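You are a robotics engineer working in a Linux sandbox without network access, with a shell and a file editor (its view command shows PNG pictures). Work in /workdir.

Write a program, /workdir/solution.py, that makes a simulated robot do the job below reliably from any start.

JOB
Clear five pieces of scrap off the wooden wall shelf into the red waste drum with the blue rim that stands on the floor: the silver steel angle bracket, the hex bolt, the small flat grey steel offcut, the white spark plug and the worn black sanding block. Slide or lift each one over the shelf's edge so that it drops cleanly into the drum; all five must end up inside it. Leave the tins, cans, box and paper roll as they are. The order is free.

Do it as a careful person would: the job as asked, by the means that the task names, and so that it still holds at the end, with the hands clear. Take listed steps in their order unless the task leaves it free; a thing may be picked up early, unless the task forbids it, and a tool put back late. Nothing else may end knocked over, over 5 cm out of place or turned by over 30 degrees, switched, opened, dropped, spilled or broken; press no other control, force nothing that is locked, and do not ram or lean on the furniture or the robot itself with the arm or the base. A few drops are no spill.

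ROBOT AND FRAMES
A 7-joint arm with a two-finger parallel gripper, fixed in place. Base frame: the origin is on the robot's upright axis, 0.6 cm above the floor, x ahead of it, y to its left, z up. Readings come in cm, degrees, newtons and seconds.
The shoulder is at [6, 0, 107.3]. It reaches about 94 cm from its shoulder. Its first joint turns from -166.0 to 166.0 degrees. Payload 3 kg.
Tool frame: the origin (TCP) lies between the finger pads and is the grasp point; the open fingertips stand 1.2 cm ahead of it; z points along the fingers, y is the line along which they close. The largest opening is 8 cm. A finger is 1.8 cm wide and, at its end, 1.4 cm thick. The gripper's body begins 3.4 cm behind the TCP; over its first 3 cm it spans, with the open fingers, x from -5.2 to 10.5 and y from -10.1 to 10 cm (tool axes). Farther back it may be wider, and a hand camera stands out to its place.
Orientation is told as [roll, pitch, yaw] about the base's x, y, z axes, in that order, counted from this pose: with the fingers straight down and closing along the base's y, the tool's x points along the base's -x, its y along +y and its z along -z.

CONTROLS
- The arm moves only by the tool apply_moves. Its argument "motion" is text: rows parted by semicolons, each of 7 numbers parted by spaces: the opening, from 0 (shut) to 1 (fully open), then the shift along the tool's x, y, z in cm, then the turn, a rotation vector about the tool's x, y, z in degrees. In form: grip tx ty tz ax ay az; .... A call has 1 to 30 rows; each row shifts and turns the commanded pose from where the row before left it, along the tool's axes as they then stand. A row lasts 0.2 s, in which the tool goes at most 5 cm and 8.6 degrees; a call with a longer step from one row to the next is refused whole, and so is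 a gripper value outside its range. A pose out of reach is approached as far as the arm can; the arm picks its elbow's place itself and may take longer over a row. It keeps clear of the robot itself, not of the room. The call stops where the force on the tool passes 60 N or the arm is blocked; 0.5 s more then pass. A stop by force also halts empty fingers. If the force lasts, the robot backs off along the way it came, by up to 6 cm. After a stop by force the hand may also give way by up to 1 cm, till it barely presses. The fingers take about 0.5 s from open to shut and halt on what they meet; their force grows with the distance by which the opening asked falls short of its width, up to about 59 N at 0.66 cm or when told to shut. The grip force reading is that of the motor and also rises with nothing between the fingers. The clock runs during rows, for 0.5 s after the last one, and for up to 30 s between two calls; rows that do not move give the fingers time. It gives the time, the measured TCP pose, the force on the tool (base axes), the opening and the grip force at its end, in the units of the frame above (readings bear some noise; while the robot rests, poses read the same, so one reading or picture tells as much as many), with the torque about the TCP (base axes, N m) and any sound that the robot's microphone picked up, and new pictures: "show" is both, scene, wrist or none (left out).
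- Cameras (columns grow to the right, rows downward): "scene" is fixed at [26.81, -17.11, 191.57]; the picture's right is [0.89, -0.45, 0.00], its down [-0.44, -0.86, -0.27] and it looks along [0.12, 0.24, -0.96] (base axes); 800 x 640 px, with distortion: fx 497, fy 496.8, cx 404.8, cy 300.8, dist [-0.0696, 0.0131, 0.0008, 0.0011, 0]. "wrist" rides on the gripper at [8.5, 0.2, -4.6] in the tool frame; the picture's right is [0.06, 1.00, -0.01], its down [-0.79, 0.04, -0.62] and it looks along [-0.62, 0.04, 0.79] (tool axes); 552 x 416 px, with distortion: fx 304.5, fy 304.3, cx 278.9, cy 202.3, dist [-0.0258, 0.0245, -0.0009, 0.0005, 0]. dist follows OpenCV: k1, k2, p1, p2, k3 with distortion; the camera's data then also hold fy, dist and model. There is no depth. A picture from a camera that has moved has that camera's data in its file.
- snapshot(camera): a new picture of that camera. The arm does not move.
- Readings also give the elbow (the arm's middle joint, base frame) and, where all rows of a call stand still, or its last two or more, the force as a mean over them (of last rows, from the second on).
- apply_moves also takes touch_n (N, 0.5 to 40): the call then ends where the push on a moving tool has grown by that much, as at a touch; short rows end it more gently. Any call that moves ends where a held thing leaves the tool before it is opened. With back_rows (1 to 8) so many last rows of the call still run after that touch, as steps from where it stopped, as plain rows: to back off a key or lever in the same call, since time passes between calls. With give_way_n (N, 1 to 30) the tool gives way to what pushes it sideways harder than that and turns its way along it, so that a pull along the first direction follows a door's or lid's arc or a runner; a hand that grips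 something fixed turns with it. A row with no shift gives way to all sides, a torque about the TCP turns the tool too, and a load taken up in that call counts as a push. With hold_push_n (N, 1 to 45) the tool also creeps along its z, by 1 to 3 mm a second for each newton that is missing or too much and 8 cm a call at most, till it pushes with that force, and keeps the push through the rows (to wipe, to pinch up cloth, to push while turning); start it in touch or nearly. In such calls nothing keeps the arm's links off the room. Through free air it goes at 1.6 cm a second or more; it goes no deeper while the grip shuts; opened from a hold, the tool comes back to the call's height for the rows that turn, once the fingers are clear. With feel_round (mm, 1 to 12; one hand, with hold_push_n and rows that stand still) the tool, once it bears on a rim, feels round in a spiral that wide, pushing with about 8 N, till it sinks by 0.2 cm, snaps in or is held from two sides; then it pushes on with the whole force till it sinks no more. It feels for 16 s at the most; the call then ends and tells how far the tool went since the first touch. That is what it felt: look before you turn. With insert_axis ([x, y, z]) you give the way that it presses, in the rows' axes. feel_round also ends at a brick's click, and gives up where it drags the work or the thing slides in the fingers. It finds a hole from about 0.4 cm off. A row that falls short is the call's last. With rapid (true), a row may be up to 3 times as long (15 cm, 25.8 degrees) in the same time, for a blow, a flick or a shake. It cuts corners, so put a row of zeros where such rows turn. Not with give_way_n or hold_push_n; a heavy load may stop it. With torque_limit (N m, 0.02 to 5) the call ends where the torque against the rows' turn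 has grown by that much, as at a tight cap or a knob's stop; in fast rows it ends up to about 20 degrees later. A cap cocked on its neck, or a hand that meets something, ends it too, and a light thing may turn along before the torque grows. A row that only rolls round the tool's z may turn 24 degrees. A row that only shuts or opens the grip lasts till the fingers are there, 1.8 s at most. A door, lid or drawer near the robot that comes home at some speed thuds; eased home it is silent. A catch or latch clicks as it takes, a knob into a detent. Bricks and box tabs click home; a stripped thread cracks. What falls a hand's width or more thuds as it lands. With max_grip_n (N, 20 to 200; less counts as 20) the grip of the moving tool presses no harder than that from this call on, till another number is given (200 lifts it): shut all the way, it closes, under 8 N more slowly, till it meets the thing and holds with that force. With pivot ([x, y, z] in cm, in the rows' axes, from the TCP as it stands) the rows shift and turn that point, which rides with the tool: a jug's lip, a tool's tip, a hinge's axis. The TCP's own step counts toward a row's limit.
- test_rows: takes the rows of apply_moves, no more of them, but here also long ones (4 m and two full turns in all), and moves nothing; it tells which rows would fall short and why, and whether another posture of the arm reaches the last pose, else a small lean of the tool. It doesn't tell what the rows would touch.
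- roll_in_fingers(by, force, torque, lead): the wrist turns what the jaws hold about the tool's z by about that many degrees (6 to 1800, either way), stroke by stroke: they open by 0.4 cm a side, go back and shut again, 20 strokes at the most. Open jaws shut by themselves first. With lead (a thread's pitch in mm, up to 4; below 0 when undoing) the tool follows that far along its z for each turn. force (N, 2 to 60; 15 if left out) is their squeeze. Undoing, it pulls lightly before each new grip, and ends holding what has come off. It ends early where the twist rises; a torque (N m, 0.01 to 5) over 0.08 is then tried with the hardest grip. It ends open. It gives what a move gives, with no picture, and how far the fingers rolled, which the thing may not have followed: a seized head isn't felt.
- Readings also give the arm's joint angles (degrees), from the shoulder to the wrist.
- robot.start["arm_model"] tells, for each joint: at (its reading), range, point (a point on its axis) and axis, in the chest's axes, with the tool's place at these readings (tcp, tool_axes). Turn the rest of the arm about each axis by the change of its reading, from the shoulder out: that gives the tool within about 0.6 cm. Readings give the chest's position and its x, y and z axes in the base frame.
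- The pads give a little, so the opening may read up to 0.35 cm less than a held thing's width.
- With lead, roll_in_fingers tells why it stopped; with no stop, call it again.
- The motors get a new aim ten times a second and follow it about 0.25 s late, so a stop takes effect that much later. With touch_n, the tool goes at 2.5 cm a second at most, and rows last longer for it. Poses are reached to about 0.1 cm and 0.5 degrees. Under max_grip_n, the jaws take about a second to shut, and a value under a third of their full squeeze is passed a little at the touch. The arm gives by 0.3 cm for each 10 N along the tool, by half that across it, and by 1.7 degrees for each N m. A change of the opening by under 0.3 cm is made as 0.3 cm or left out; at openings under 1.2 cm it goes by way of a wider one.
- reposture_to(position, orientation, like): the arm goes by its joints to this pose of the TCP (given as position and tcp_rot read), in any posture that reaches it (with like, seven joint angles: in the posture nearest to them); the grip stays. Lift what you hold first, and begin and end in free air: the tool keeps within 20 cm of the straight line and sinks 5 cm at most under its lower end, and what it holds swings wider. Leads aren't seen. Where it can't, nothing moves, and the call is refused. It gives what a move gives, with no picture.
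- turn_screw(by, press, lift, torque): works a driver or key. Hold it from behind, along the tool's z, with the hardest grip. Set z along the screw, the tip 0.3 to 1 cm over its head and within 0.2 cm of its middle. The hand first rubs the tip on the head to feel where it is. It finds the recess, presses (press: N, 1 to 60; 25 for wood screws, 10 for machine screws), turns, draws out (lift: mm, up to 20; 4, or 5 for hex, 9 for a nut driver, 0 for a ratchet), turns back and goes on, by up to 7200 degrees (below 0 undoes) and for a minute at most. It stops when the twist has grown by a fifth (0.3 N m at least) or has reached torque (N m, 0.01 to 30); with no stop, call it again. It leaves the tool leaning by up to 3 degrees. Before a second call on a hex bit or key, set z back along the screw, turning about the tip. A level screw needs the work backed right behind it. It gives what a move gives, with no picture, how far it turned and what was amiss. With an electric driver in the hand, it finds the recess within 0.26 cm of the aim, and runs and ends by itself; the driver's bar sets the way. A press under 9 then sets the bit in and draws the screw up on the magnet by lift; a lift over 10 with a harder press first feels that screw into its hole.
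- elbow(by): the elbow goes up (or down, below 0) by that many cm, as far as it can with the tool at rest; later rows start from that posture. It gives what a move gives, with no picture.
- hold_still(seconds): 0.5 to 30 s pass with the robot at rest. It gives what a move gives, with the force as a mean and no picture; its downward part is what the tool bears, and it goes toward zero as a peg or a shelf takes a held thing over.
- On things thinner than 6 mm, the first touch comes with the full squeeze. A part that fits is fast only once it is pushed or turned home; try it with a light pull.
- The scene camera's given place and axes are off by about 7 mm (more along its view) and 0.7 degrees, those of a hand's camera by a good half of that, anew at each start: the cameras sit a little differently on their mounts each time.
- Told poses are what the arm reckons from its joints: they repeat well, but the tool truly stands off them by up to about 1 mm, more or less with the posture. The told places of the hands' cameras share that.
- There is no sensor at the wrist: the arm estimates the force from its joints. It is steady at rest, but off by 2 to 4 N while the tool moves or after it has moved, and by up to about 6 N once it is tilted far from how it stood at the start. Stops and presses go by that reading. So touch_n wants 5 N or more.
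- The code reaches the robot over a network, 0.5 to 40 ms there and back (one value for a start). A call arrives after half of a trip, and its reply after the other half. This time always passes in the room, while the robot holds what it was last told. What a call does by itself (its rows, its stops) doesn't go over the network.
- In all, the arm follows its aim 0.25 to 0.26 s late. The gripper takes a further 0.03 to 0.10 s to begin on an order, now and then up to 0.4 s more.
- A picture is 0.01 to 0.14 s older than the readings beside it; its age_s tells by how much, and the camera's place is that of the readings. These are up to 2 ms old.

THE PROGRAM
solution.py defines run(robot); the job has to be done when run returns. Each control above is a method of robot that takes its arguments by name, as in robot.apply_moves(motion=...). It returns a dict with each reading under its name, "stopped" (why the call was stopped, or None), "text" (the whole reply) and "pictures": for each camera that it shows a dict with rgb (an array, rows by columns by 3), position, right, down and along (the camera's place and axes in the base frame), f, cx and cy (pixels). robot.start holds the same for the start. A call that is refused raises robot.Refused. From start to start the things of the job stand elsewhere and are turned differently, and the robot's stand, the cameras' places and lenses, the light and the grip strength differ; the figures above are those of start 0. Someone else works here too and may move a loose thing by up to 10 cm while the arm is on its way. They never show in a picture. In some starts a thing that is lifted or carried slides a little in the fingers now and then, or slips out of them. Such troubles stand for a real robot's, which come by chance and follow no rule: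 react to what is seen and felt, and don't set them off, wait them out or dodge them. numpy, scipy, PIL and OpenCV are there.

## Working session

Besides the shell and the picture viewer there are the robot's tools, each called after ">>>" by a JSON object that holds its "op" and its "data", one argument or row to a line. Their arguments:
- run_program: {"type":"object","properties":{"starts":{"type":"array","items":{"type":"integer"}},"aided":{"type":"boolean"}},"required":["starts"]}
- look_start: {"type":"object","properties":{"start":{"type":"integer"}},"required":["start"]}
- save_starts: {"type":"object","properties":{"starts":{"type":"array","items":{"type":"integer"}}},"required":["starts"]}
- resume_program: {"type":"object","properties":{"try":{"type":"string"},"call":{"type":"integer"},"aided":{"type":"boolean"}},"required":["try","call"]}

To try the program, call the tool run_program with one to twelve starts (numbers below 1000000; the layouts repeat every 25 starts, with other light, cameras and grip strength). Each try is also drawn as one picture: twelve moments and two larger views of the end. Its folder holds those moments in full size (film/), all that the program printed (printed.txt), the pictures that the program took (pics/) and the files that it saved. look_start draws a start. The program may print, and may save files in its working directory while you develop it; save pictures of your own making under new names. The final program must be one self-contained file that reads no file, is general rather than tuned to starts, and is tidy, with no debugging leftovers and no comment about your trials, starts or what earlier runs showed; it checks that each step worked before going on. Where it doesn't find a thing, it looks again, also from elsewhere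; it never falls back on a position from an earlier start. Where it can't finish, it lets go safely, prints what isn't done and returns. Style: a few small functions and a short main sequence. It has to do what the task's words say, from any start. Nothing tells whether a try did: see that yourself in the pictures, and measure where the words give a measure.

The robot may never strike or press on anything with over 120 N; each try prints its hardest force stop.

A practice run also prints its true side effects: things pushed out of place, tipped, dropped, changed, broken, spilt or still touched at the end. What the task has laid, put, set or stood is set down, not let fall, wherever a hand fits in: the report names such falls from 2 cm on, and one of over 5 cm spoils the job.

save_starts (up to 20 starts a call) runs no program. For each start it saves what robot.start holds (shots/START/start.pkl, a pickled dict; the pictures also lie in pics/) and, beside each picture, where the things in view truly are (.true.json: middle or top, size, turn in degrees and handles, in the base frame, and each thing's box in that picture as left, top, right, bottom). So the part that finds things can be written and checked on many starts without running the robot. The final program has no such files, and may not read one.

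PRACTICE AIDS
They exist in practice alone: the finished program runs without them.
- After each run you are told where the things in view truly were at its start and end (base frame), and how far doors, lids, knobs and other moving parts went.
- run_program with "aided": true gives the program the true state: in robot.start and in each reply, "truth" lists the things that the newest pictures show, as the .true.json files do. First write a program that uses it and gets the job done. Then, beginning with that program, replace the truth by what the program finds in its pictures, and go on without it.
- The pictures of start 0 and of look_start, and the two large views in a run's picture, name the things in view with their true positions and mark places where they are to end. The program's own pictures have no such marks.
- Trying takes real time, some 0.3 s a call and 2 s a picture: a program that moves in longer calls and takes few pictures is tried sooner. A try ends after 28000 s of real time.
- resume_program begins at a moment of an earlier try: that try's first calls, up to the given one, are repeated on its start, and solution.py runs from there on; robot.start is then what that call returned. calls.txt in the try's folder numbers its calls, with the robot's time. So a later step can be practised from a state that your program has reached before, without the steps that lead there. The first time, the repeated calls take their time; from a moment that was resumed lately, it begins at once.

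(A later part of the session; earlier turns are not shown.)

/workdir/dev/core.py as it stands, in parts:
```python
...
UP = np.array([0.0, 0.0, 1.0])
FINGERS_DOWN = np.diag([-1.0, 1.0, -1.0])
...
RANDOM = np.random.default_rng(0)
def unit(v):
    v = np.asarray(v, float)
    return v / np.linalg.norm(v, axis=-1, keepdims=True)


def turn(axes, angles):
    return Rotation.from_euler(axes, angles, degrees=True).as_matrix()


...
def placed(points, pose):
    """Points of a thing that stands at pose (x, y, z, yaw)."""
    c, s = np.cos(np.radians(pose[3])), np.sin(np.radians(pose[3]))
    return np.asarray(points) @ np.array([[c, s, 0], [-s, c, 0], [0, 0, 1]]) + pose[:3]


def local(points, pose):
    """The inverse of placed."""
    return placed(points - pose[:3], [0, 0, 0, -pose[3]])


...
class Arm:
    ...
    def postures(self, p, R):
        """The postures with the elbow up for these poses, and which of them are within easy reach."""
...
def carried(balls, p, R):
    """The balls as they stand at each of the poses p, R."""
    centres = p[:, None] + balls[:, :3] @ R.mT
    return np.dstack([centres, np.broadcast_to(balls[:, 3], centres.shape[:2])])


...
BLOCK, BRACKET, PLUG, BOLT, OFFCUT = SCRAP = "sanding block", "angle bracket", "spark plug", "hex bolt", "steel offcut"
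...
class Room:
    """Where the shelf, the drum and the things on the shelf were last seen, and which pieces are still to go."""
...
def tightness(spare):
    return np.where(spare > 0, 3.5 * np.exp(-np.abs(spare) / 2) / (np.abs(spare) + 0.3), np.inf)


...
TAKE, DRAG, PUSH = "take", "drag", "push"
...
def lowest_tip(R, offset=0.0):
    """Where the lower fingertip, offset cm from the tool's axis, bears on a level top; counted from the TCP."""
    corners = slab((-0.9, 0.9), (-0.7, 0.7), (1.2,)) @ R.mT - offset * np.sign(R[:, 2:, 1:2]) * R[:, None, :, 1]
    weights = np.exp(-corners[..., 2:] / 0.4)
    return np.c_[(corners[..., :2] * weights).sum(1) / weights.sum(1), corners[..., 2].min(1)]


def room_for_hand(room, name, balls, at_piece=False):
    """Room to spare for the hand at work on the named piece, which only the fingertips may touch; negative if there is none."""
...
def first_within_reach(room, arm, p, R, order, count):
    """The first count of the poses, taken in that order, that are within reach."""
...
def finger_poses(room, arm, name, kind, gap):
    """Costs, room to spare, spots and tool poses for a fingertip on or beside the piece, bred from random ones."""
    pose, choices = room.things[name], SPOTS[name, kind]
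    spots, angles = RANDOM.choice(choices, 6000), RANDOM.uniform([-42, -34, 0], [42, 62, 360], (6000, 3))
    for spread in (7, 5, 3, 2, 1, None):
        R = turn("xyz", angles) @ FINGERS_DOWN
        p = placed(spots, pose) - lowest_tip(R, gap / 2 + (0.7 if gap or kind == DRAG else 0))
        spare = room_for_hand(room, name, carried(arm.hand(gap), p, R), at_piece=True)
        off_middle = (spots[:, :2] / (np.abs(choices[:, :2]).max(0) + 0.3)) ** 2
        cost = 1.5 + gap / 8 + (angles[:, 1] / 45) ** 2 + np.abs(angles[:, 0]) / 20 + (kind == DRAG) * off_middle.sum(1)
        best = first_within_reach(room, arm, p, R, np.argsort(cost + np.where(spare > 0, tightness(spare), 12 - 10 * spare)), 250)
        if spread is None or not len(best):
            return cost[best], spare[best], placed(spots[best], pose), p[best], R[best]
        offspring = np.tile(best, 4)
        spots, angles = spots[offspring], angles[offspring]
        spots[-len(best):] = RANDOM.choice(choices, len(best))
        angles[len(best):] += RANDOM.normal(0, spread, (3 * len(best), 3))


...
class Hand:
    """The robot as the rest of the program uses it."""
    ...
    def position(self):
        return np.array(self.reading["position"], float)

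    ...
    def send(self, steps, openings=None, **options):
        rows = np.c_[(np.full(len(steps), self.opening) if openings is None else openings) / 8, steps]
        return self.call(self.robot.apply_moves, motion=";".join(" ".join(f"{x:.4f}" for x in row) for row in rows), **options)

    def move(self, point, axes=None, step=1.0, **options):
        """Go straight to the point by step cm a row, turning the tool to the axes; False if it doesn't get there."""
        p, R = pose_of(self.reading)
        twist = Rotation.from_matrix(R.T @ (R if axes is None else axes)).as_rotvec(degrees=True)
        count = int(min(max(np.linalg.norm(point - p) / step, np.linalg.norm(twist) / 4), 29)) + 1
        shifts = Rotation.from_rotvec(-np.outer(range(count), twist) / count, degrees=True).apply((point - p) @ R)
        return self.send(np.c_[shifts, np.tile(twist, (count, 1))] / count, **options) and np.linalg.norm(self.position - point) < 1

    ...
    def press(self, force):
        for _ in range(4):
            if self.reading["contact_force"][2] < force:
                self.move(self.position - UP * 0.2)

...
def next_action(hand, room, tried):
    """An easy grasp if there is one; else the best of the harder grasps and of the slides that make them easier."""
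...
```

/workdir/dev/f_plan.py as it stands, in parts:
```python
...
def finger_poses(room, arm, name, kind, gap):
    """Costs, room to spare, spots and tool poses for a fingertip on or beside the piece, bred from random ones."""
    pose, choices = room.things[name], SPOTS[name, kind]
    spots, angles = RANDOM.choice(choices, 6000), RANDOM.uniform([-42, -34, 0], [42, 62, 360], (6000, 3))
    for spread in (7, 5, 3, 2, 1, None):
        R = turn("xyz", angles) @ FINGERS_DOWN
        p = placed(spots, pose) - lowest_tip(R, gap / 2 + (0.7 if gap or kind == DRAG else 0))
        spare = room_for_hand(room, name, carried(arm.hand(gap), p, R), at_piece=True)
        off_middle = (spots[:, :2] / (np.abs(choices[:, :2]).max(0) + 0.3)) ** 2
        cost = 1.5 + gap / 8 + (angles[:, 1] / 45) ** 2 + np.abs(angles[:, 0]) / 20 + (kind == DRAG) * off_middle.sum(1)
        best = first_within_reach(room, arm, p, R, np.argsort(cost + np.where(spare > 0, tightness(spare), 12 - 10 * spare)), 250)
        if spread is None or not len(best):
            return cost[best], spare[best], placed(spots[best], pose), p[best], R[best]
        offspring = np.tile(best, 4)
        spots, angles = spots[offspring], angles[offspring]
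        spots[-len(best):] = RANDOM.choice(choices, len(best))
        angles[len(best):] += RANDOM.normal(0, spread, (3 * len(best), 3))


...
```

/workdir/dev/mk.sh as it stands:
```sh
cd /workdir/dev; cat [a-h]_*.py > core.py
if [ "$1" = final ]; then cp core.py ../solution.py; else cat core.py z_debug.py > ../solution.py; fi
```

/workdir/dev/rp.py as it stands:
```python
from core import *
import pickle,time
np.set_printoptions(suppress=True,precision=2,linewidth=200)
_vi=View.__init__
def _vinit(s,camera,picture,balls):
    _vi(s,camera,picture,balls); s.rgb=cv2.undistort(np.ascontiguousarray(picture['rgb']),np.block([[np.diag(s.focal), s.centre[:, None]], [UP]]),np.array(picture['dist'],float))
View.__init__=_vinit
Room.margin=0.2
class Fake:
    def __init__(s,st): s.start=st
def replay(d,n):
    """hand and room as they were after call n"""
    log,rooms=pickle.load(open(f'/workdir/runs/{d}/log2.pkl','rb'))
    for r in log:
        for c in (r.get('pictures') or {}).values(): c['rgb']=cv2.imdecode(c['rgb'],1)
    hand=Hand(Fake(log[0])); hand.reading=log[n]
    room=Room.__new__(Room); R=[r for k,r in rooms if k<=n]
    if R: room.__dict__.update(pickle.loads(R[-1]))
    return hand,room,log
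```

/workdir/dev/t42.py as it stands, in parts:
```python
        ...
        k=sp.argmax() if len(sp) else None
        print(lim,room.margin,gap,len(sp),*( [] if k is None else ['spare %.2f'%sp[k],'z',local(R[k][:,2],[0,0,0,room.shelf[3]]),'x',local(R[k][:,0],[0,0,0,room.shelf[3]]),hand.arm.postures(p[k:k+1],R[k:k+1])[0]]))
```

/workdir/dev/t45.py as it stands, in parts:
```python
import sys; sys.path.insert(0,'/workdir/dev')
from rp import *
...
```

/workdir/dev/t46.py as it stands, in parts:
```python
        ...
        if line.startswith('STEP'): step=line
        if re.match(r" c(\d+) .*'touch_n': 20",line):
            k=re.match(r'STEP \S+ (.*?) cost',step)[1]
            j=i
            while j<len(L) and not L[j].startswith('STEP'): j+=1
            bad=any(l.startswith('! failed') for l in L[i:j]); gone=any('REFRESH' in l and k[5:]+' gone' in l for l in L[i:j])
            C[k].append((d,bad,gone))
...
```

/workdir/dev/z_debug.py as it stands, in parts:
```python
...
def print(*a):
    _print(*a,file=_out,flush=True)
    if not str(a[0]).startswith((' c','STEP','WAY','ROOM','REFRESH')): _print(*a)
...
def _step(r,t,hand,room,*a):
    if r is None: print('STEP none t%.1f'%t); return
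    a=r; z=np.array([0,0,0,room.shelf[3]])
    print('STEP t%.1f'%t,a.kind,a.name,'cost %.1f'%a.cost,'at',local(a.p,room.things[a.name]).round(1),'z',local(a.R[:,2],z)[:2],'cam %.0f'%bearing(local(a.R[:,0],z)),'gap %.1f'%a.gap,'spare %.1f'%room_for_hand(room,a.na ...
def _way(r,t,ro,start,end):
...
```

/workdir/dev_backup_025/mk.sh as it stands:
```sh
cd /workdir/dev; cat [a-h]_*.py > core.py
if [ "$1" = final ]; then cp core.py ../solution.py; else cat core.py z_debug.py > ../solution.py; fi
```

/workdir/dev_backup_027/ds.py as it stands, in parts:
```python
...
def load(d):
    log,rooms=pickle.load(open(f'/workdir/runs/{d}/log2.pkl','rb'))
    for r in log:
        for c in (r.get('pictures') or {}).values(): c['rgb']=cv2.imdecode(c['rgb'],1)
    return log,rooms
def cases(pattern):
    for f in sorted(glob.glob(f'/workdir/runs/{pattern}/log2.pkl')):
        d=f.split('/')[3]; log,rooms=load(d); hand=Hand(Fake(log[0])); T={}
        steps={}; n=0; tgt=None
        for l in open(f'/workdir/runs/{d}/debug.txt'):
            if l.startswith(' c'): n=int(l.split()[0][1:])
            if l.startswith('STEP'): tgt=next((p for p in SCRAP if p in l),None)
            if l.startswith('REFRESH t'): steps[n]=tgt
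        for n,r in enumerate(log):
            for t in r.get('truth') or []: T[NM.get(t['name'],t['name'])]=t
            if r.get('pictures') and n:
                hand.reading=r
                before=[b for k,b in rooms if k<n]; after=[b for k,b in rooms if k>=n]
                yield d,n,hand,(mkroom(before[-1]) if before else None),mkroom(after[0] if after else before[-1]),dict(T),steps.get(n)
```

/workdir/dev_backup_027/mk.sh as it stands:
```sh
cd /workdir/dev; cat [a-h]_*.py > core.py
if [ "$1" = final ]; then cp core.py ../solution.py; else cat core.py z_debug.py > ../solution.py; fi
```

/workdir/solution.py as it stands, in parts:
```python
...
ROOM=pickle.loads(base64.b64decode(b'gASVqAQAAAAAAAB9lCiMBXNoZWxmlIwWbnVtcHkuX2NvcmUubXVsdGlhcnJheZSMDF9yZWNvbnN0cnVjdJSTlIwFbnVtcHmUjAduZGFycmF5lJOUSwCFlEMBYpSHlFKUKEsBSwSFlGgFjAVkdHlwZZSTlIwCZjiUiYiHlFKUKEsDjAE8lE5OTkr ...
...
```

```bash
cd /workdir && sort runs/066_start138/exp.txt | cut -c1-130
```

```text
back lean 35 tilt -14 y -0.3 force 0 share 1.02 z -0.17 -0.14 [-0.5, -0.2, 3.5] [-1.0, -1.8, 4.6] yaw -110.0
back lean 35 tilt -14 y -0.3 force 0 share 1.02 z -0.21 -0.22 [-1.0, 0.6, 6.8] [0.0, -1.4, 6.6] yaw -113.0
back lean 35 tilt -14 y 0.3 force 9 share 1.00 z -0.36 -0.35 [0.9, -1.7, 9.3] [0.2, -0.3, 8.5] yaw -111.0
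back lean 35 tilt -3 y 0.3 force 0 share 0.96 z -0.17 -0.16 [-0.9, -1.2, 3.5] [-1.2, -2.0, 3.9] yaw -113.0
back lean 35 tilt -3 y 0.3 force 9 share 1.01 z -0.23 -0.24 [0.1, -0.7, 9.5] [-0.1, -1.6, 10.7] yaw -110.0
back lean 35 tilt -3 y 0.3 force 9 share 1.01 z -0.28 -0.25 [0.0, 0.8, 11.5] [-2.3, -2.4, 10.4] yaw -113.0
back lean 45 tilt -3 y 0.0 force 9 share 1.00 z -0.21 -0.26 [-1.1, -0.5, 10.5] [-1.6, -2.5, 11.8] yaw -110.0
back lean 45 tilt -3 y 0.0 force 9 share 1.03 z -0.27 -0.27 [-0.2, 0.9, 10.5] [-1.8, -2.5, 12.2] yaw -111.0
back lean 45 tilt -8 y 0.0 force 0 share 0.99 z -0.17 -0.15 [0.1, 0.2, 3.7] [-0.2, -2.0, 3.1] yaw -112.0
back lean 45 tilt -8 y 0.3 force 0 share 1.00 z -0.21 -0.24 [-0.1, 0.0, 5.6] [-1.7, -2.4, 5.4] yaw -110.0
back lean 53 tilt -14 y 0.0 force 0 share 0.98 z -0.17 -0.16 [0.7, 0.9, 3.7] [-0.4, 0.0, 2.6] yaw -112.0
back lean 53 tilt -14 y 0.0 force 9 share -0.08 z -0.36 -0.44 [0.2, -1.3, 10.4] [-2.7, -6.5, 8.3] yaw -113.0
back lean 53 tilt -14 y 0.3 force 0 share 1.01 z -0.19 -0.19 [0.3, -0.4, 3.5] [-0.5, -1.2, 2.3] yaw -114.0
back lean 53 tilt -14 y 0.3 force 9 share -0.05 z -0.36 -0.47 [0.2, 1.1, 10.5] [-6.8, -7.6, 10.0] yaw -112.0
back lean 53 tilt -14 y 0.3 force 9 share -0.06 z -0.31 -0.46 [1.4, 0.7, 9.0] [-4.0, -5.8, 7.3] yaw -113.0
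back lean 53 tilt -3 y 0.0 force 0 share -0.02 z -0.15 -0.31 [0.3, 1.0, 3.5] [0.8, -0.3, 0.7] yaw -112.0
back lean 53 tilt -3 y 0.3 force 0 share 0.17 z -0.14 -0.18 [-0.4, 0.1, 3.7] [-1.5, -1.4, 0.2] yaw -113.0
back lean 53 tilt -8 y 0.0 force 0 share 0.14 z -0.21 -0.39 [2.0, -0.6, 4.1] [-0.9, -2.6, 1.7] yaw -112.0
back lean 53 tilt -8 y 0.3 force 0 share -0.04 z -0.28 -0.43 [0.1, 0.9, 6.8] [-2.4, -4.3, 5.4] yaw -111.0
pull lean 35 tilt -14 y -0.3 force 0 share 1.01 z -0.15 -0.18 [1.3, 0.4, 3.5] [0.0, 2.1, 3.7] yaw -112.0
pull lean 35 tilt -14 y -0.3 force 0 share 1.03 z -0.18 -0.18 [0.5, -0.4, 4.8] [1.0, 0.6, 4.7] yaw -113.0
pull lean 35 tilt -14 y 0.0 force 9 share 1.05 z -0.32 -0.36 [-0.8, 1.7, 10.3] [2.8, 2.2, 10.3] yaw -110.0
pull lean 35 tilt -14 y 0.3 force 0 share 0.98 z -0.22 -0.22 [1.1, 0.0, 5.1] [2.8, 1.8, 5.4] yaw -111.0
pull lean 35 tilt -3 y -0.3 force 0 share 0.97 z -0.17 -0.18 [-0.8, 1.7, 3.8] [2.0, 2.1, 4.2] yaw -112.0
pull lean 35 tilt -3 y -0.3 force 0 share 1.07 z -0.19 -0.16 [-0.8, -0.7, 6.5] [0.5, 0.3, 2.7] yaw -110.0
pull lean 35 tilt -3 y 0.0 force 0 share 1.04 z -0.18 -0.18 [-1.2, 0.6, 5.4] [0.6, 0.7, 4.8] yaw -113.0
pull lean 35 tilt -3 y 0.3 force 0 share 1.00 z -0.20 -0.22 [2.2, 0.0, 7.8] [2.7, 1.4, 7.4] yaw -112.0
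pull lean 35 tilt -3 y 0.3 force 9 share 1.06 z -0.25 -0.26 [0.9, 0.1, 9.4] [2.5, 2.0, 8.4] yaw -110.0
pull lean 35 tilt -3 y 0.3 force 9 share 1.08 z -0.25 -0.26 [1.4, 1.1, 12.1] [3.1, 3.6, 11.7] yaw -113.0
pull lean 35 tilt -8 y -0.3 force 0 share 0.98 z -0.18 -0.21 [-0.1, 1.6, 5.0] [0.6, 0.4, 5.8] yaw -113.0
pull lean 35 tilt -8 y -0.3 force 0 share 1.09 z -0.23 -0.26 [0.3, 0.5, 6.3] [0.2, 1.4, 6.3] yaw -112.0
pull lean 35 tilt -8 y 0.0 force 9 share 1.12 z -0.31 -0.30 [1.6, 0.1, 11.0] [2.9, 0.9, 9.2] yaw -112.0
pull lean 35 tilt -8 y 0.3 force 0 share 0.95 z -0.24 -0.23 [1.2, -0.4, 6.1] [1.8, -0.3, 4.4] yaw -110.0
pull lean 35 tilt -8 y 0.3 force 0 share 1.02 z -0.19 -0.17 [-0.5, 1.9, 3.6] [0.0, 1.2, 3.9] yaw -112.0
pull lean 35 tilt -8 y 0.3 force 9 share 1.04 z -0.29 -0.29 [-2.4, -0.8, 10.1] [0.7, 0.7, 9.4] yaw -114.0
pull lean 35 tilt -8 y 0.3 force 9 share 1.08 z -0.29 -0.32 [1.6, 0.0, 9.7] [2.0, 2.6, 8.8] yaw -114.0
pull lean 45 tilt -14 y -0.3 force 0 share 0.96 z -0.18 -0.18 [0.3, 0.2, 4.7] [0.3, 2.1, 4.6] yaw -113.0
pull lean 45 tilt -14 y 0.0 force 0 share 1.02 z -0.22 -0.16 [0.9, 0.1, 4.3] [0.5, 1.5, 4.0] yaw -111.0
pull lean 45 tilt -14 y 0.3 force 9 share -0.09 z -0.36 -0.41 [-0.2, 0.4, 10.1] [0.5, -1.6, 10.4] yaw -110.0
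pull lean 45 tilt -14 y 0.3 force 9 share -0.15 z -0.35 -0.38 [0.8, 0.1, 10.1] [0.9, -0.9, 7.5] yaw -110.0
pull lean 45 tilt -3 y -0.3 force 0 share 1.10 z -0.17 -0.19 [1.4, -1.4, 5.2] [2.4, 0.6, 5.0] yaw -110.0
pull lean 45 tilt -3 y 0.3 force 0 share 1.01 z -0.14 -0.18 [-0.7, -0.3, 4.5] [1.1, 0.5, 5.3] yaw -110.0
pull lean 45 tilt -3 y 0.3 force 0 share 1.05 z -0.18 -0.23 [0.1, -1.0, 5.3] [0.5, 0.6, 4.8] yaw -111.0
pull lean 45 tilt -8 y -0.3 force 0 share 1.04 z -0.23 -0.26 [0.0, 0.4, 5.7] [1.6, 1.0, 4.9] yaw -110.0
pull lean 45 tilt -8 y -0.3 force 9 share 0.47 z -0.30 -0.35 [1.2, -1.3, 10.7] [2.5, 0.7, 8.9] yaw -110.0
pull lean 45 tilt -8 y 0.0 force 0 share 0.94 z -0.15 -0.17 [0.4, 0.8, 3.5] [0.7, 0.3, 3.0] yaw -112.0
pull lean 45 tilt -8 y 0.0 force 9 share 0.10 z -0.31 -0.28 [1.9, -0.1, 11.3] [2.1, 0.8, 9.9] yaw -110.0
pull lean 45 tilt -8 y 0.3 force 9 share 0.00 z -0.28 -0.28 [-0.8, -1.3, 10.1] [2.2, 0.9, 8.4] yaw -110.0
pull lean 45 tilt -8 y 0.3 force 9 share 1.02 z -0.30 -0.33 [0.6, -0.7, 9.9] [2.1, 1.8, 10.2] yaw -114.0
pull lean 45 tilt -8 y 0.3 force 9 share 1.11 z -0.31 -0.31 [-1.0, 0.6, 10.9] [2.7, 3.5, 10.3] yaw -110.0
pull lean 45 tilt -8 y 0.3 force 9 share 1.17 z -0.29 -0.30 [0.7, -0.5, 9.9] [3.0, 2.3, 9.9] yaw -111.0
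pull lean 53 tilt -14 y -0.3 force 0 share 0.74 z -0.26 -0.23 [-0.2, 0.5, 8.0] [0.3, 1.3, 7.4] yaw -113.0
pull lean 53 tilt -14 y -0.3 force 0 share 0.88 z -0.29 -0.29 [1.0, -0.9, 6.4] [1.0, 1.5, 6.7] yaw -110.0
pull lean 53 tilt -14 y -0.3 force 0 share 1.08 z -0.25 -0.25 [-1.3, -0.8, 6.4] [0.6, 1.8, 5.7] yaw -113.0
pull lean 53 tilt -14 y -0.3 force 9 share 0.47 z -0.37 -0.42 [1.7, -0.1, 10.5] [1.1, 2.3, 10.2] yaw -114.0
pull lean 53 tilt -14 y -0.3 force 9 share 0.50 z -0.36 -0.41 [-0.2, -0.6, 12.2] [0.8, 1.0, 11.3] yaw -114.0
pull lean 53 tilt -14 y -0.3 force 9 share 0.52 z -0.34 -0.41 [1.7, 0.3, 9.7] [2.3, 1.0, 8.7] yaw -110.0
pull lean 53 tilt -14 y 0.0 force 0 share 0.09 z -0.27 -0.28 [0.1, 0.9, 6.0] [1.9, 2.0, 6.3] yaw -110.0
pull lean 53 tilt -14 y 0.0 force 0 share 1.07 z -0.20 -0.24 [-2.1, 0.9, 4.7] [1.2, 3.1, 3.6] yaw -110.0
pull lean 53 tilt -14 y 0.0 force 9 share 0.00 z -0.36 -0.42 [0.0, 1.2, 10.3] [0.0, 2.5, 10.0] yaw -112.0
pull lean 53 tilt -14 y 0.0 force 9 share 0.04 z -0.36 -0.38 [0.2, 0.1, 9.4] [1.8, 1.9, 9.4] yaw -111.0
pull lean 53 tilt -14 y 0.0 force 9 share 0.14 z -0.34 -0.36 [0.7, 0.0, 10.4] [3.1, 1.5, 9.2] yaw -110.0
pull lean 53 tilt -14 y 0.3 force 0 share 0.43 z -0.28 -0.31 [-1.7, 0.5, 6.4] [-0.1, 2.0, 5.7] yaw -111.0
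pull lean 53 tilt -14 y 0.3 force 9 share -0.10 z -0.30 -0.33 [1.4, 0.2, 10.0] [0.9, 1.6, 3.2] yaw -113.0
pull lean 53 tilt -14 y 0.3 force 9 share 0.00 z -0.34 -0.37 [0.8, 1.6, 9.4] [0.9, 1.7, 9.1] yaw -113.0
pull lean 53 tilt -3 y -0.3 force 0 share 0.08 z -0.17 -0.21 [1.9, -0.5, 5.2] [2.2, 0.6, 5.0] yaw -112.0
pull lean 53 tilt -3 y -0.3 force 0 share 0.09 z -0.21 -0.24 [1.4, -1.3, 5.3] [4.0, 0.0, 4.6] yaw -111.0
pull lean 53 tilt -3 y -0.3 force 0 share 0.37 z -0.18 -0.20 [1.9, -1.4, 4.7] [0.5, 0.8, 3.5] yaw -112.0
pull lean 53 tilt -3 y -0.3 force 9 share -0.01 z -0.21 -0.20 [-0.2, 1.0, 10.8] [0.7, 0.1, 11.1] yaw -112.0
pull lean 53 tilt -3 y -0.3 force 9 share 0.42 z -0.22 -0.28 [-0.7, -1.0, 9.2] [2.0, 1.4, 7.2] yaw -110.0
pull lean 53 tilt -3 y 0.0 force 0 share 0.00 z -0.15 -0.17 [1.5, 1.4, 6.2] [2.0, 1.2, 4.2] yaw -112.0
pull lean 53 tilt -3 y 0.0 force 9 share 0.00 z -0.24 -0.22 [1.2, 2.0, 10.0] [1.4, 0.8, 8.2] yaw -111.0
pull lean 53 tilt -3 y 0.0 force 9 share 0.00 z -0.24 -0.25 [1.5, 0.9, 11.1] [1.7, 2.1, 12.0] yaw -113.0
pull lean 53 tilt -3 y 0.3 force 0 share -0.04 z -0.16 -0.16 [0.6, -0.4, 5.0] [2.1, 2.2, 4.4] yaw -112.0
pull lean 53 tilt -3 y 0.3 force 0 share 0.00 z -0.15 -0.16 [0.8, 0.7, 4.4] [1.8, 1.1, 4.3] yaw -113.0
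pull lean 53 tilt -3 y 0.3 force 9 share -0.04 z -0.22 -0.25 [1.1, 0.5, 9.6] [1.6, 2.2, 9.7] yaw -110.0
pull lean 53 tilt -3 y 0.3 force 9 share 0.00 z -0.24 -0.23 [1.4, 1.0, 11.3] [2.0, 2.2, 8.6] yaw -110.0
pull lean 53 tilt -8 y -0.3 force 0 share 0.38 z -0.22 -0.18 [1.2, -0.4, 5.0] [2.1, 0.8, 4.2] yaw -112.0
pull lean 53 tilt -8 y -0.3 force 0 share 0.53 z -0.23 -0.28 [0.2, 0.8, 7.8] [1.0, 2.3, 6.3] yaw -110.0
pull lean 53 tilt -8 y -0.3 force 9 share 0.29 z -0.29 -0.31 [0.9, -0.1, 9.3] [0.3, 1.3, 9.7] yaw -110.0
pull lean 53 tilt -8 y -0.3 force 9 share 0.33 z -0.29 -0.30 [-0.3, 1.9, 9.8] [0.7, 2.7, 8.5] yaw -113.0
pull lean 53 tilt -8 y -0.3 force 9 share 0.35 z -0.31 -0.34 [-0.3, 0.3, 10.8] [2.9, 2.3, 9.2] yaw -112.0
pull lean 53 tilt -8 y 0.0 force 0 share -0.01 z -0.19 -0.16 [1.4, 2.2, 6.5] [1.6, 2.2, 5.2] yaw -114.0
pull lean 53 tilt -8 y 0.0 force 0 share -0.01 z -0.24 -0.26 [2.4, -0.6, 5.1] [1.8, 0.6, 6.3] yaw -110.0
pull lean 53 tilt -8 y 0.0 force 0 share 0.00 z -0.23 -0.25 [-0.3, 1.2, 5.3] [0.4, 1.6, 4.7] yaw -114.0
pull lean 53 tilt -8 y 0.0 force 9 share 0.04 z -0.28 -0.28 [0.5, 0.6, 10.8] [1.0, 1.3, 9.2] yaw -113.0
pull lean 53 tilt -8 y 0.3 force 0 share -0.04 z -0.19 -0.23 [0.6, -0.9, 6.5] [1.5, 0.8, 5.0] yaw -113.0
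pull lean 53 tilt -8 y 0.3 force 0 share 0.00 z -0.26 -0.25 [-0.4, 0.5, 6.2] [0.5, 0.5, 5.6] yaw -112.0
pull lean 53 tilt -8 y 0.3 force 9 share -0.01 z -0.30 -0.32 [0.6, 1.5, 10.0] [2.2, 2.2, 10.5] yaw -114.0
pull lean 53 tilt -8 y 0.3 force 9 share -0.05 z -0.29 -0.28 [1.6, -0.1, 9.6] [1.3, -0.9, 8.7] yaw -110.0
```

```bash
cd /workdir && cat > dev/exp_tail.py <<'E'

def run(robot):
    np.set_printoptions(suppress=True, precision=2)
    hand = Hand(robot); room = Room.__new__(Room); room.__dict__.update(ROOM)
    out = open("exp.txt", "w"); rng = np.random.default_rng(2)
    home = placed([112, 6, 0], room.shelf)
    def where():
        hand.send(np.zeros((1, 6)), show="wrist")
        t = [t for t in hand.reading.get("truth") or [] if "offcut" in t["name"]]
        return np.array([*t[0]["centre"][:2], room.shelf[2], t[0]["yaw"]]) if t else None
    pose = where()
    plan = [(l, t, f) for i, l in enumerate((42, 30, 15, 0, -15, -28)) for t in (-3, -12, -22, -32, -41)[::(-1) ** i] for f in (0, 9, 0, 9)]
    for lean, tilt, force in plan:
        if pose is None or not 2 < local(pose[:3], room.shelf)[1] < 16: print("lost"); break
        y = rng.choice([-0.3, 0, 0.3])
        R = turn("xyz", [tilt, lean, -110]) @ FINGERS_DOWN
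        p = placed([0.4, y, 0.3], pose) - lowest_tip(R[None], 4.7)[0]
        room.things[OFFCUT] = pose
        if room_for_hand(room, OFFCUT, carried(hand.arm.hand(8), p[None], R[None]))[0] < 1 or not hand.arm.postures(p[None], R[None])[1][0]:
            print("skip", lean, tilt, force, 0, 0, file=out); continue
        back = local(pose[:3], room.shelf)[1] < 6
        shift = 2 * unit(home + placed([0, 2, 0], [0, 0, 0, room.shelf[3]]) - pose[:3]) if back else placed([1.5, -0.5, 0], [0, 0, 0, -110])
        hand.move(p + UP * 2.5, R, 1, touch_n=15); hand.move(p + UP * 0.5, R, 0.5, touch_n=10)
        hand.move(p - UP * 0.6, R, 0.1, touch_n=6)
        hand.press(force or 3.5)
        f0, z0, a = hand.reading["contact_force"], hand.position[2] - p[2], hand.position
        hand.move(hand.position + shift, step=0.5, touch_n=20)
        went = hand.position - a
        hand.move(hand.position + UP * 2.5)
        new = where()
        print("back" if back else "pull", lean, tilt, force, "%.2f" % (np.nan if new is None else (new - pose)[:2] @ went[:2] / (went[:2] @ went[:2])), f0[2], file=out, flush=True)
        pose = new
E
cat dev/core.py dev/exp_room.txt dev/exp_tail.py > solution.py
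```

```text
(no output)
```

>>> {"op": "resume_program", "data": {
  "try": "064_start138",
  "call": 136,
  "aided": true
}}

```text
start 138: the program ran to its end; ended at 759 s after 334 calls; force stops 0; side effects: steel offcut is still touched; picture: runs/067_start138/film.png
truly, at the start (base frame, cm): steel bracket middle [90.9, 0.7, 95.2], turned 84.0 degrees; waste drum middle [40.9, -18.8, 31.1], turned -68.0 degrees; hex bolt middle [71.1, 15.8, 93.6], turned -38.0 degrees; steel offcut middle [89.5, 19.4, 92.9], turned -110.0 degrees; spark plug middle [55.2, 30.3, 93.5], turned -48.0 degrees; sanding block middle [34.2, 60.7, 94.4], turned -147.0 degrees; abrasive discs box middle [71.1, 33.4, 106.2], turned -107.0 degrees; seam sealer tin middle [57.3, 44.5, 99.7], turned -63.0 degrees; primer can middle [81.4, 24.3, 102.7], turned 8.0 degrees
truly, at the end (base frame, cm): steel bracket middle [42.3, -26.1, 4.6], turned 36.0 degrees; waste drum middle [40.9, -18.8, 31.1], turned -68.0 degrees; hex bolt middle [36.9, -24.2, 2.5], turned 159.0 degrees; steel offcut middle [80.5, 6.1, 92.9], turned -111.0 degrees; spark plug middle [28.4, -20.1, 2.4], turned 133.0 degrees; sanding block middle [42.7, -15.1, 3.3], turned 31.0 degrees; primer can middle [81.4, 24.3, 102.7], turned 8.0 degrees; abrasive discs box middle [71.1, 33.4, 106.2], turned -107.0 degrees; cavity wax can middle [74.9, 46.0, 102.7], turned -13.0 degrees; masking paper roll middle [101.3, 11.6, 128.7], turned -54.0 degrees; seam sealer tin middle [57.3, 44.5, 99.7], turned -63.0 degrees
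```

```bash
cd /workdir && sh dev/mk.sh final; python - <<'E'
import collections,glob
f=sorted(glob.glob('/workdir/runs/*/exp.txt'))[-1]; print(f)
C=collections.defaultdict(list)
for l in open(f):
    k,lean,tilt,force,share,F=l.split()
    C[lean,tilt].append('skip' if k=='skip' else f'{k[0]}:{share}@{F}')
for k,v in C.items(): print(*k,*v)
E
```

```text
/workdir/runs/067_start138/exp.txt
42 -3 p:1.08@6.5 p:1.06@10.4 b:1.08@4.9 p:1.06@11.8
42 -12 b:1.02@4.5 p:1.07@9.2 b:1.04@4.2 p:1.06@11.9
42 -22 b:1.03@3.8 p:1.01@9.9 b:1.03@4.2 p:1.05@10.5
42 -32 p:0.99@4.0 b:0.99@11.3 p:1.06@7.4 b:1.07@10.8
42 -41 skip skip skip skip
30 -41 skip skip skip skip
30 -32 p:1.05@6.3 b:1.03@10.9 p:1.05@7.8 b:1.07@10.9
30 -22 p:1.00@6.9 p:1.06@9.7 b:1.05@7.8 p:0.95@10.1
30 -12 b:1.05@5.0 p:1.05@10.1 b:0.98@5.4 p:1.11@12.2
30 -3 b:0.93@4.5 p:1.03@10.3 p:1.05@3.7 b:0.98@10.3
15 -3 p:1.01@4.2 b:1.00@9.3 p:1.09@5.3 b:1.05@10.1
15 -12 p:1.06@5.5 b:0.98@10.7 p:1.02@6.1 p:1.04@10.5
15 -22 b:1.04@3.8 p:1.08@10.2 b:1.08@6.8 p:1.04@11.3
15 -32 b:0.86@4.9 skip skip skip
15 -41 skip skip skip skip
0 -41 skip skip skip skip
0 -32 skip skip skip skip
0 -22 skip skip skip skip
0 -12 skip skip skip skip
0 -3 skip skip skip skip
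-15 -3 skip skip skip skip
-15 -12 skip skip skip skip
-15 -22 skip skip skip skip
-15 -32 skip skip skip skip
-15 -41 skip skip skip skip
-28 -41 skip skip skip skip
-28 -32 skip skip skip skip
-28 -22 skip skip skip skip
-28 -12 skip skip skip skip
-28 -3 skip skip skip skip
```

```bash
cd /workdir && cat > dev/t47.py <<'E'
import sys,pickle,glob,re,collections; sys.path.insert(0,'/workdir/dev')
from core import *
C=collections.defaultdict(list)
for f in sorted(glob.glob('/workdir/runs/*/log2.pkl')):
    d=f.split('/')[-2]
    if int(d[:3])<26: continue
    L=open(f.replace('log2.pkl','debug.txt')).read().split('\n'); log=None
    for i,line in enumerate(L):
        if line.startswith('STEP'): step=line
        m=re.match(r" c(\d+) .*'touch_n': 20",line)
        if m:
            log=log or pickle.load(open(f,'rb'))[0]
            k=re.match(r'STEP \S+ (.*?) cost',step)[1]; j=i
            while j<len(L) and not L[j].startswith('STEP'): j+=1
            bad=any(l.startswith('! failed') for l in L[i:j]); r=log[int(m[1])]['tcp_rot']
            C[k].append('%d:%d/%d%s'%(int(d.split('start')[1])%25,r[0],r[1],'X'*bad))
for k,v in C.items(): print(k,*sorted(v))
E
python dev/t47.py; cat dev/ds.py; ls dev/rooms | head -30; cat dev/t13.py | head -40
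```

```text
drag spark plug 0:-1/-29 0:0/-32 17:0/56 17:3/-34 21:0/-23 23:0/-1 23:0/-1 23:0/-10 23:0/-11 23:0/-14 23:0/-2 23:0/-2 23:0/-3 23:0/-3 23:0/-3 23:0/-3 23:0/-4 23:0/-4 23:0/-4 23:0/-6 23:0/-6 23:0/-6 23:0/-6 23:0/-7 23:0/-8 23:0/-9 23:0/0 23:0/0 23:0/1 23:0/1 23:0/1 23:0/3 23:0/3 3:0/5 3:0/9 7:0/0
drag steel offcut 10:0/-5 13:-1/-19 13:-10/54 13:-10/54X 13:-10/54X 13:-10/54X 13:-11/52X 13:-12/51X 13:-12/53 13:-12/53 13:-12/54X 13:-14/53X 13:-15/54 13:-18/56 13:-27/-9 13:-3/50X 13:-4/53 13:-6/50X 13:-6/51X 14:-6/49 14:27/10 15:0/-20 15:0/9 18:3/-25 22:-10/46 22:-2/41 22:-3/50 22:-6/49 22:-6/49 2:0/5 2:0/5 2:0/6 4:0/-13 4:0/-17 7:0/-6 7:0/-6
drag sanding block 15:1/-24X 15:3/-30X 18:11/6 3:-20/-21 3:-24/-22 9:10/-8 9:6/-2
drag angle bracket 11:0/-2 13:-1/-16 13:0/-15 13:0/-23 1:0/-11 1:0/-8 23:0/-2 23:0/-2 23:0/-3 23:0/-5 23:0/-6 23:1/-3 3:0/-8 3:0/-9 5:0/-15 5:1/-6 6:0/-17 9:0/-1 9:0/-18
drag hex bolt 11:0/-8 8:0/-5
drag sanding block, on its side 11:0/-36X
# dataset of (run, n, hand, room_before, room_after, truth) for every picture-taking call after the survey
from rp import *
import glob,os
NM={'steel bracket':BRACKET,'hex bolt':BOLT,'steel offcut':OFFCUT,'spark plug':PLUG,'sanding block':BLOCK}
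def mkroom(b):
    room=Room.__new__(Room); room.__dict__.update(pickle.loads(b)); return room
def load(d):
    log,rooms=pickle.load(open(f'/workdir/runs/{d}/log2.pkl','rb'))
    for r in log:
        for c in (r.get('pictures') or {}).values(): c['rgb']=cv2.imdecode(c['rgb'],1)
    return log,rooms
def cases(pattern):
    for f in sorted(glob.glob(f'/workdir/runs/{pattern}/log2.pkl')):
        d=f.split('/')[3]; log,rooms=load(d); hand=Hand(Fake(log[0])); T={}
        steps={}; n=0; tgt=None
        for l in open(f'/workdir/runs/{d}/debug.txt'):
            if l.startswith(' c'): n=int(l.split()[0][1:])
            if l.startswith('STEP'): tgt=next((p for p in SCRAP if p in l),None)
            if l.startswith('REFRESH t'): steps[n]=tgt
        for n,r in enumerate(log):
            for t in r.get('truth') or []: T[NM.get(t['name'],t['name'])]=t
            if r.get('pictures') and n:
                hand.reading=r
                before=[b for k,b in rooms if k<n]; after=[b for k,b in rooms if k>=n]
                yield d,n,hand,(mkroom(before[-1]) if before else None),mkroom(after[0] if after else before[-1]),dict(T),steps.get(n)
0.pkl
1.pkl
10.pkl
11.pkl
115.pkl
12.pkl
13.pkl
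135.pkl
136.pkl
138.pkl
14.pkl
147.pkl
15.pkl
16.pkl
17.pkl
18.pkl
19.pkl
2.pkl
20.pkl
21.pkl
22.pkl
23.pkl
24.pkl
25.pkl
26.pkl
27.pkl
28.pkl
29.pkl
3.pkl
30.pkl
import sys,pickle,time
from core import *
import core
np.set_printoptions(suppress=True, precision=2, linewidth=200)
def hz(ro,W):
    q=np.vstack([np.linspace(a,b,30) for a,b in zip(W,W[1:])]); p,R=ro.arm.tool(q); P=p+R@ro.load; d=np.linalg.norm(np.diff(P,axis=0),axis=1)
    u,v,w=local(P[1:],ro.room.shelf).T; fl=(v<0)&(np.linalg.norm(P[1:,:2]-ro.room.drum[:2],axis=1)>ro.room.drum[3]-2)
    return 'hz %.0f floor %.0f of %.0f spare %.1f'%(d@hazard(ro.room,P[1:]),d@fl,d.sum(),clearance(ro.arm.balls(q,ro.balls),furniture(ro.room)).min())
for S in sys.argv[1:] if __name__=="__main__" else []:
    hand,room,T=pickle.load(open(f'rooms/{S}.pkl','rb')); room.surveyed=True
    print('== start',S,'drum',local(room.drum[:3],room.shelf),room.drum[3].round(1))
    for name in room.pieces:
        g=grasps(room,hand.arm,name)
        a=choose(hand,room,g,[],30)
        s='%-14s at %s n=%d '%(name,local(room.things[name][:3],room.shelf)[:2],len(g))
        if a:
            s+='take %.1f'%a.cost; t3=time.process_time()
            q=hand.arm.solve(a.above[None],a.R[None],a.posture)[0][0]
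            pl=plan_carry(room,hand.arm,a,q); t4=time.process_time()
            s+=' carry %s z %s t=%.1f %s'%(pl and len(pl[0]),pl and round(pl[1][2]-room.drum[2]),t4-t3,pl and hz(Router(room,hand.arm,[a.width],a),[q,*pl[0]]))
        if not a or a.cost>3.5:
            t=time.process_time(); sl=slides(room,hand.arm,name); f=choose(hand,room,sl,[],30)
            s+=' | slides %d %s'%(len(sl), f and '%s %.1f %d'%(f.kind,f.cost,f.gap))
        print(s,flush=True)
```

```bash
cd /workdir && python - <<'E'
p='/workdir/dev/f_plan.py'; s=open(p).read()
old="""        best = first_within_reach(room, arm, p, R, np.argsort(cost + np.where(spare > 0, tightness(spare), 12 - 10 * spare)), 250)
"""
new="""        # A fingertip that leans too far skids, a single one above all.
        cost += (kind == DRAG) * (np.abs(angles[:, 1]) - 42).clip(0) * (0.2 + gap)
        order = np.argsort(cost + np.where(spare > 0, tightness(spare), 12 - 10 * spare))
        best = first_within_reach(room, arm, p, R, order, 250)
"""
assert old in s; open(p,'w').write(s.replace(old,new))
E
sh dev/mk.sh final; cat > dev/t45.py <<'E'
import sys; sys.path.insert(0,'/workdir/dev')
from rp import *
import core
for d,n in (('060_start138',104),('064_start13',117),('064_start63',111),('064_start88',160),('064_start138',123)):
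    hand,room,log=replay(d,n)
    for k in range(4):
        t=time.process_time(); a=next_action(hand,room,[])
        print(d,room.pieces,room.margin,'t%.0f'%(time.process_time()-t),a and (a.kind,'cost %.1f'%a.cost,a.gap,Rotation.from_matrix(a.R@FINGERS_DOWN).as_euler('xyz',degrees=True).round(),'spare %.2f'%(room.margin+room_for_hand(room,a.name,carried(hand.arm.hand(a.gap),a.p[None],a.R[None]))[0]),local(a.p+lowest_tip(a.R[None],a.gap/2+.7)[0],room.things[a.name])))
E
python dev/t45.py
```

```text
060_start138 ['steel offcut'] -0.2 t4 ('drag', 'cost 10.2', 8, array([ 40., -10.,  -4.]), 'spare 0.29', array([1. , 0. , 0.3]))
060_start138 ['steel offcut'] -0.6 t6 ('drag', 'cost 8.2', 8, array([44., -9., -7.]), 'spare 0.59', array([1. , 0. , 0.3]))
060_start138 ['steel offcut'] -0.6 t6 ('drag', 'cost 8.7', 8, array([-44.,  -5., 109.]), 'spare 0.29', array([ 1. , -0.3,  0.3]))
060_start138 ['steel offcut'] -0.6 t6 ('drag', 'cost 7.6', 8, array([ -2., -20., -12.]), 'spare 0.11', array([1. , 0.3, 0.3]))
064_start13 ['steel offcut'] -0.2 t4 ('drag', 'cost 12.9', 8, array([  -9.,   38., -105.]), 'spare -0.04', array([ 1. , -0.3,  0.3]))
064_start13 ['steel offcut'] -0.2 t4 ('drag', 'cost 12.5', 8, array([  -9.,   41., -105.]), 'spare -0.02', array([ 1. , -0.3,  0.3]))
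064_start13 ['steel offcut'] -0.2 t4 ('drag', 'cost 14.3', 8, array([  -8.,   34., -104.]), 'spare -0.10', array([ 1. , -0.3,  0.3]))
064_start13 ['steel offcut'] -0.2 t4 ('drag', 'cost 12.2', 8, array([  -8.,   39., -105.]), 'spare 0.01', array([ 1. , -0.3,  0.3]))
064_start63 ['steel offcut'] -0.2 t4 ('drag', 'cost 16.2', 8, array([  -8.,   42., -105.]), 'spare -0.17', array([ 1. , -0.3,  0.3]))
064_start63 ['steel offcut'] -0.2 t4 ('drag', 'cost 14.4', 8, array([40., -8., -6.]), 'spare -0.06', array([ 1. , -0.3,  0.3]))
064_start63 ['steel offcut'] -0.2 t4 ('drag', 'cost 17.4', 8, array([ -11.,   42., -108.]), 'spare -0.15', array([ 1. , -0.3,  0.3]))
064_start63 ['steel offcut'] -0.2 t4 ('drag', 'cost 13.9', 8, array([ 44., -12.,  -5.]), 'spare -0.05', array([ 0.4, -0. ,  0.3]))
064_start88 ['steel offcut'] -0.6 t6 ('drag', 'cost 9.8', 8, array([ -12.,   41., -108.]), 'spare -0.15', array([1. , 0.3, 0.3]))
064_start88 ['steel offcut'] -0.2 t4 ('drag', 'cost 9.4', 8, array([ 43., -10.,  -9.]), 'spare 0.44', array([ 1. , -0. ,  0.3]))
064_start88 ['steel offcut'] -0.2 t4 ('drag', 'cost 9.6', 8, array([40., -9., -7.]), 'spare 0.37', array([ 1. , -0. ,  0.3]))
064_start88 ['steel offcut'] -0.2 t4 ('drag', 'cost 16.7', 8, array([  6., -24.,  77.]), 'spare -0.20', array([1. , 0.3, 0.3]))
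064_start138 ['steel offcut'] -0.2 t4 ('drag', 'cost 10.4', 8, array([-44.,  -6., 105.]), 'spare 0.27', array([ 1. , -0.3,  0.3]))
064_start138 ['steel offcut'] -0.6 t6 ('drag', 'cost 9.2', 8, array([ 42., -13.,  -5.]), 'spare 0.11', array([0.4, 0.3, 0.3]))
064_start138 ['steel offcut'] -0.2 t4 ('drag', 'cost 9.5', 8, array([43., -7., -8.]), 'spare 0.37', array([ 1. , -0. ,  0.3]))
064_start138 ['steel offcut'] -0.2 t4 ('drag', 'cost 12.6', 8, array([ 42., -11.,  -6.]), 'spare 0.04', array([ 0.4, -0.3,  0.3]))
```

```bash
cd /workdir && python - <<'E'
p='/workdir/dev/f_plan.py'; s=open(p).read()
old="RANDOM.choice(choices, 6000), RANDOM.uniform([-42, -34, 0], [42, 62, 360], (6000, 3))"
new="RANDOM.choice(choices, 30000), RANDOM.uniform([-46, -34, 0], [46, 56, 360], (30000, 3))"
assert old in s; open(p,'w').write(s.replace(old,new))
E
sh dev/mk.sh final; python dev/t45.py | cut -c1-140
```

```text
060_start138 ['steel offcut'] 0.2 t3 ('drag', 'cost 15.1', 8, array([ 43., -12.,  -2.]), 'spare 0.32', array([1. , 0.3, 0.3]))
060_start138 ['steel offcut'] 0.2 t3 ('drag', 'cost 12.1', 8, array([ 42., -11.,  -4.]), 'spare 0.51', array([1. , 0.3, 0.3]))
060_start138 ['steel offcut'] 0.2 t3 ('drag', 'cost 13.7', 8, array([ 44., -11.,  -4.]), 'spare 0.37', array([0.4, 0. , 0.3]))
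060_start138 ['steel offcut'] -0.2 t5 ('drag', 'cost 14.5', 8, array([ -1., -20., -13.]), 'spare -0.15', array([1. , 0. , 0.3]))
064_start13 ['steel offcut'] -0.2 t5 ('drag', 'cost 13.2', 8, array([  -6.,   38., -103.]), 'spare -0.07', array([1. , 0. , 0.3]))
064_start13 ['steel offcut'] -0.2 t5 ('drag', 'cost 11.2', 8, array([  -8.,   41., -104.]), 'spare 0.06', array([ 1. , -0.3,  0.3]))
064_start13 ['steel offcut'] -0.2 t5 ('drag', 'cost 11.3', 8, array([  0., -26.,  88.]), 'spare -0.01', array([ 1. , -0.3,  0.3]))
064_start13 ['steel offcut'] -0.2 t5 ('drag', 'cost 12.2', 8, array([  -8.,   41., -105.]), 'spare -0.01', array([ 1. , -0.3,  0.3]))
064_start63 ['steel offcut'] 0.2 t3 ('drag', 'cost 11.2', 8, array([ 45., -10.,  -7.]), 'spare 0.60', array([ 1. , -0. ,  0.3]))
064_start63 ['steel offcut'] -0.2 t6 ('drag', 'cost 9.2', 8, array([ 43., -10.,  -5.]), 'spare 0.60', array([1. , 0.3, 0.3]))
064_start63 ['steel offcut'] -0.2 t6 ('drag', 'cost 9.8', 8, array([45., -9., -8.]), 'spare 0.41', array([ 1. , -0. ,  0.3]))
064_start63 ['steel offcut'] 0.2 t3 ('drag', 'cost 11.4', 8, array([ 43., -10.,  -4.]), 'spare 0.58', array([1. , 0.3, 0.3]))
064_start88 ['steel offcut'] 0.2 t3 ('drag', 'cost 9.7', 8, array([44., -8., -7.]), 'spare 0.85', array([1. , 0.3, 0.3]))
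064_start88 ['steel offcut'] 0.2 t3 ('drag', 'cost 14.1', 8, array([44., -9., -4.]), 'spare 0.35', array([ 1. , -0. ,  0.3]))
064_start88 ['steel offcut'] -0.2 t5 ('drag', 'cost 9.7', 8, array([ 43., -10.,  -6.]), 'spare 0.44', array([1. , 0.3, 0.3]))
064_start88 ['steel offcut'] -0.2 t5 ('drag', 'cost 10.6', 8, array([-42.,  -6., 103.]), 'spare 0.18', array([ 1. , -0. ,  0.3]))
064_start138 ['steel offcut'] 0.2 t3 ('drag', 'cost 11.0', 8, array([44., -8., -4.]), 'spare 0.65', array([ 1. , -0.3,  0.3]))
064_start138 ['steel offcut'] 0.2 t3 ('drag', 'cost 10.2', 8, array([43., -9., -6.]), 'spare 0.74', array([ 1. , -0. ,  0.3]))
064_start138 ['steel offcut'] 0.2 t3 ('drag', 'cost 12.8', 8, array([42., -8., -7.]), 'spare 0.45', array([ 1. , -0.3,  0.3]))
064_start138 ['steel offcut'] -0.2 t5 ('drag', 'cost 11.3', 8, array([-45.,  -5., 109.]), 'spare 0.15', array([ 1. , -0.3,  0.3]))
```

```bash
cd /workdir && sh dev/mk.sh
```

```text
(no output)
```

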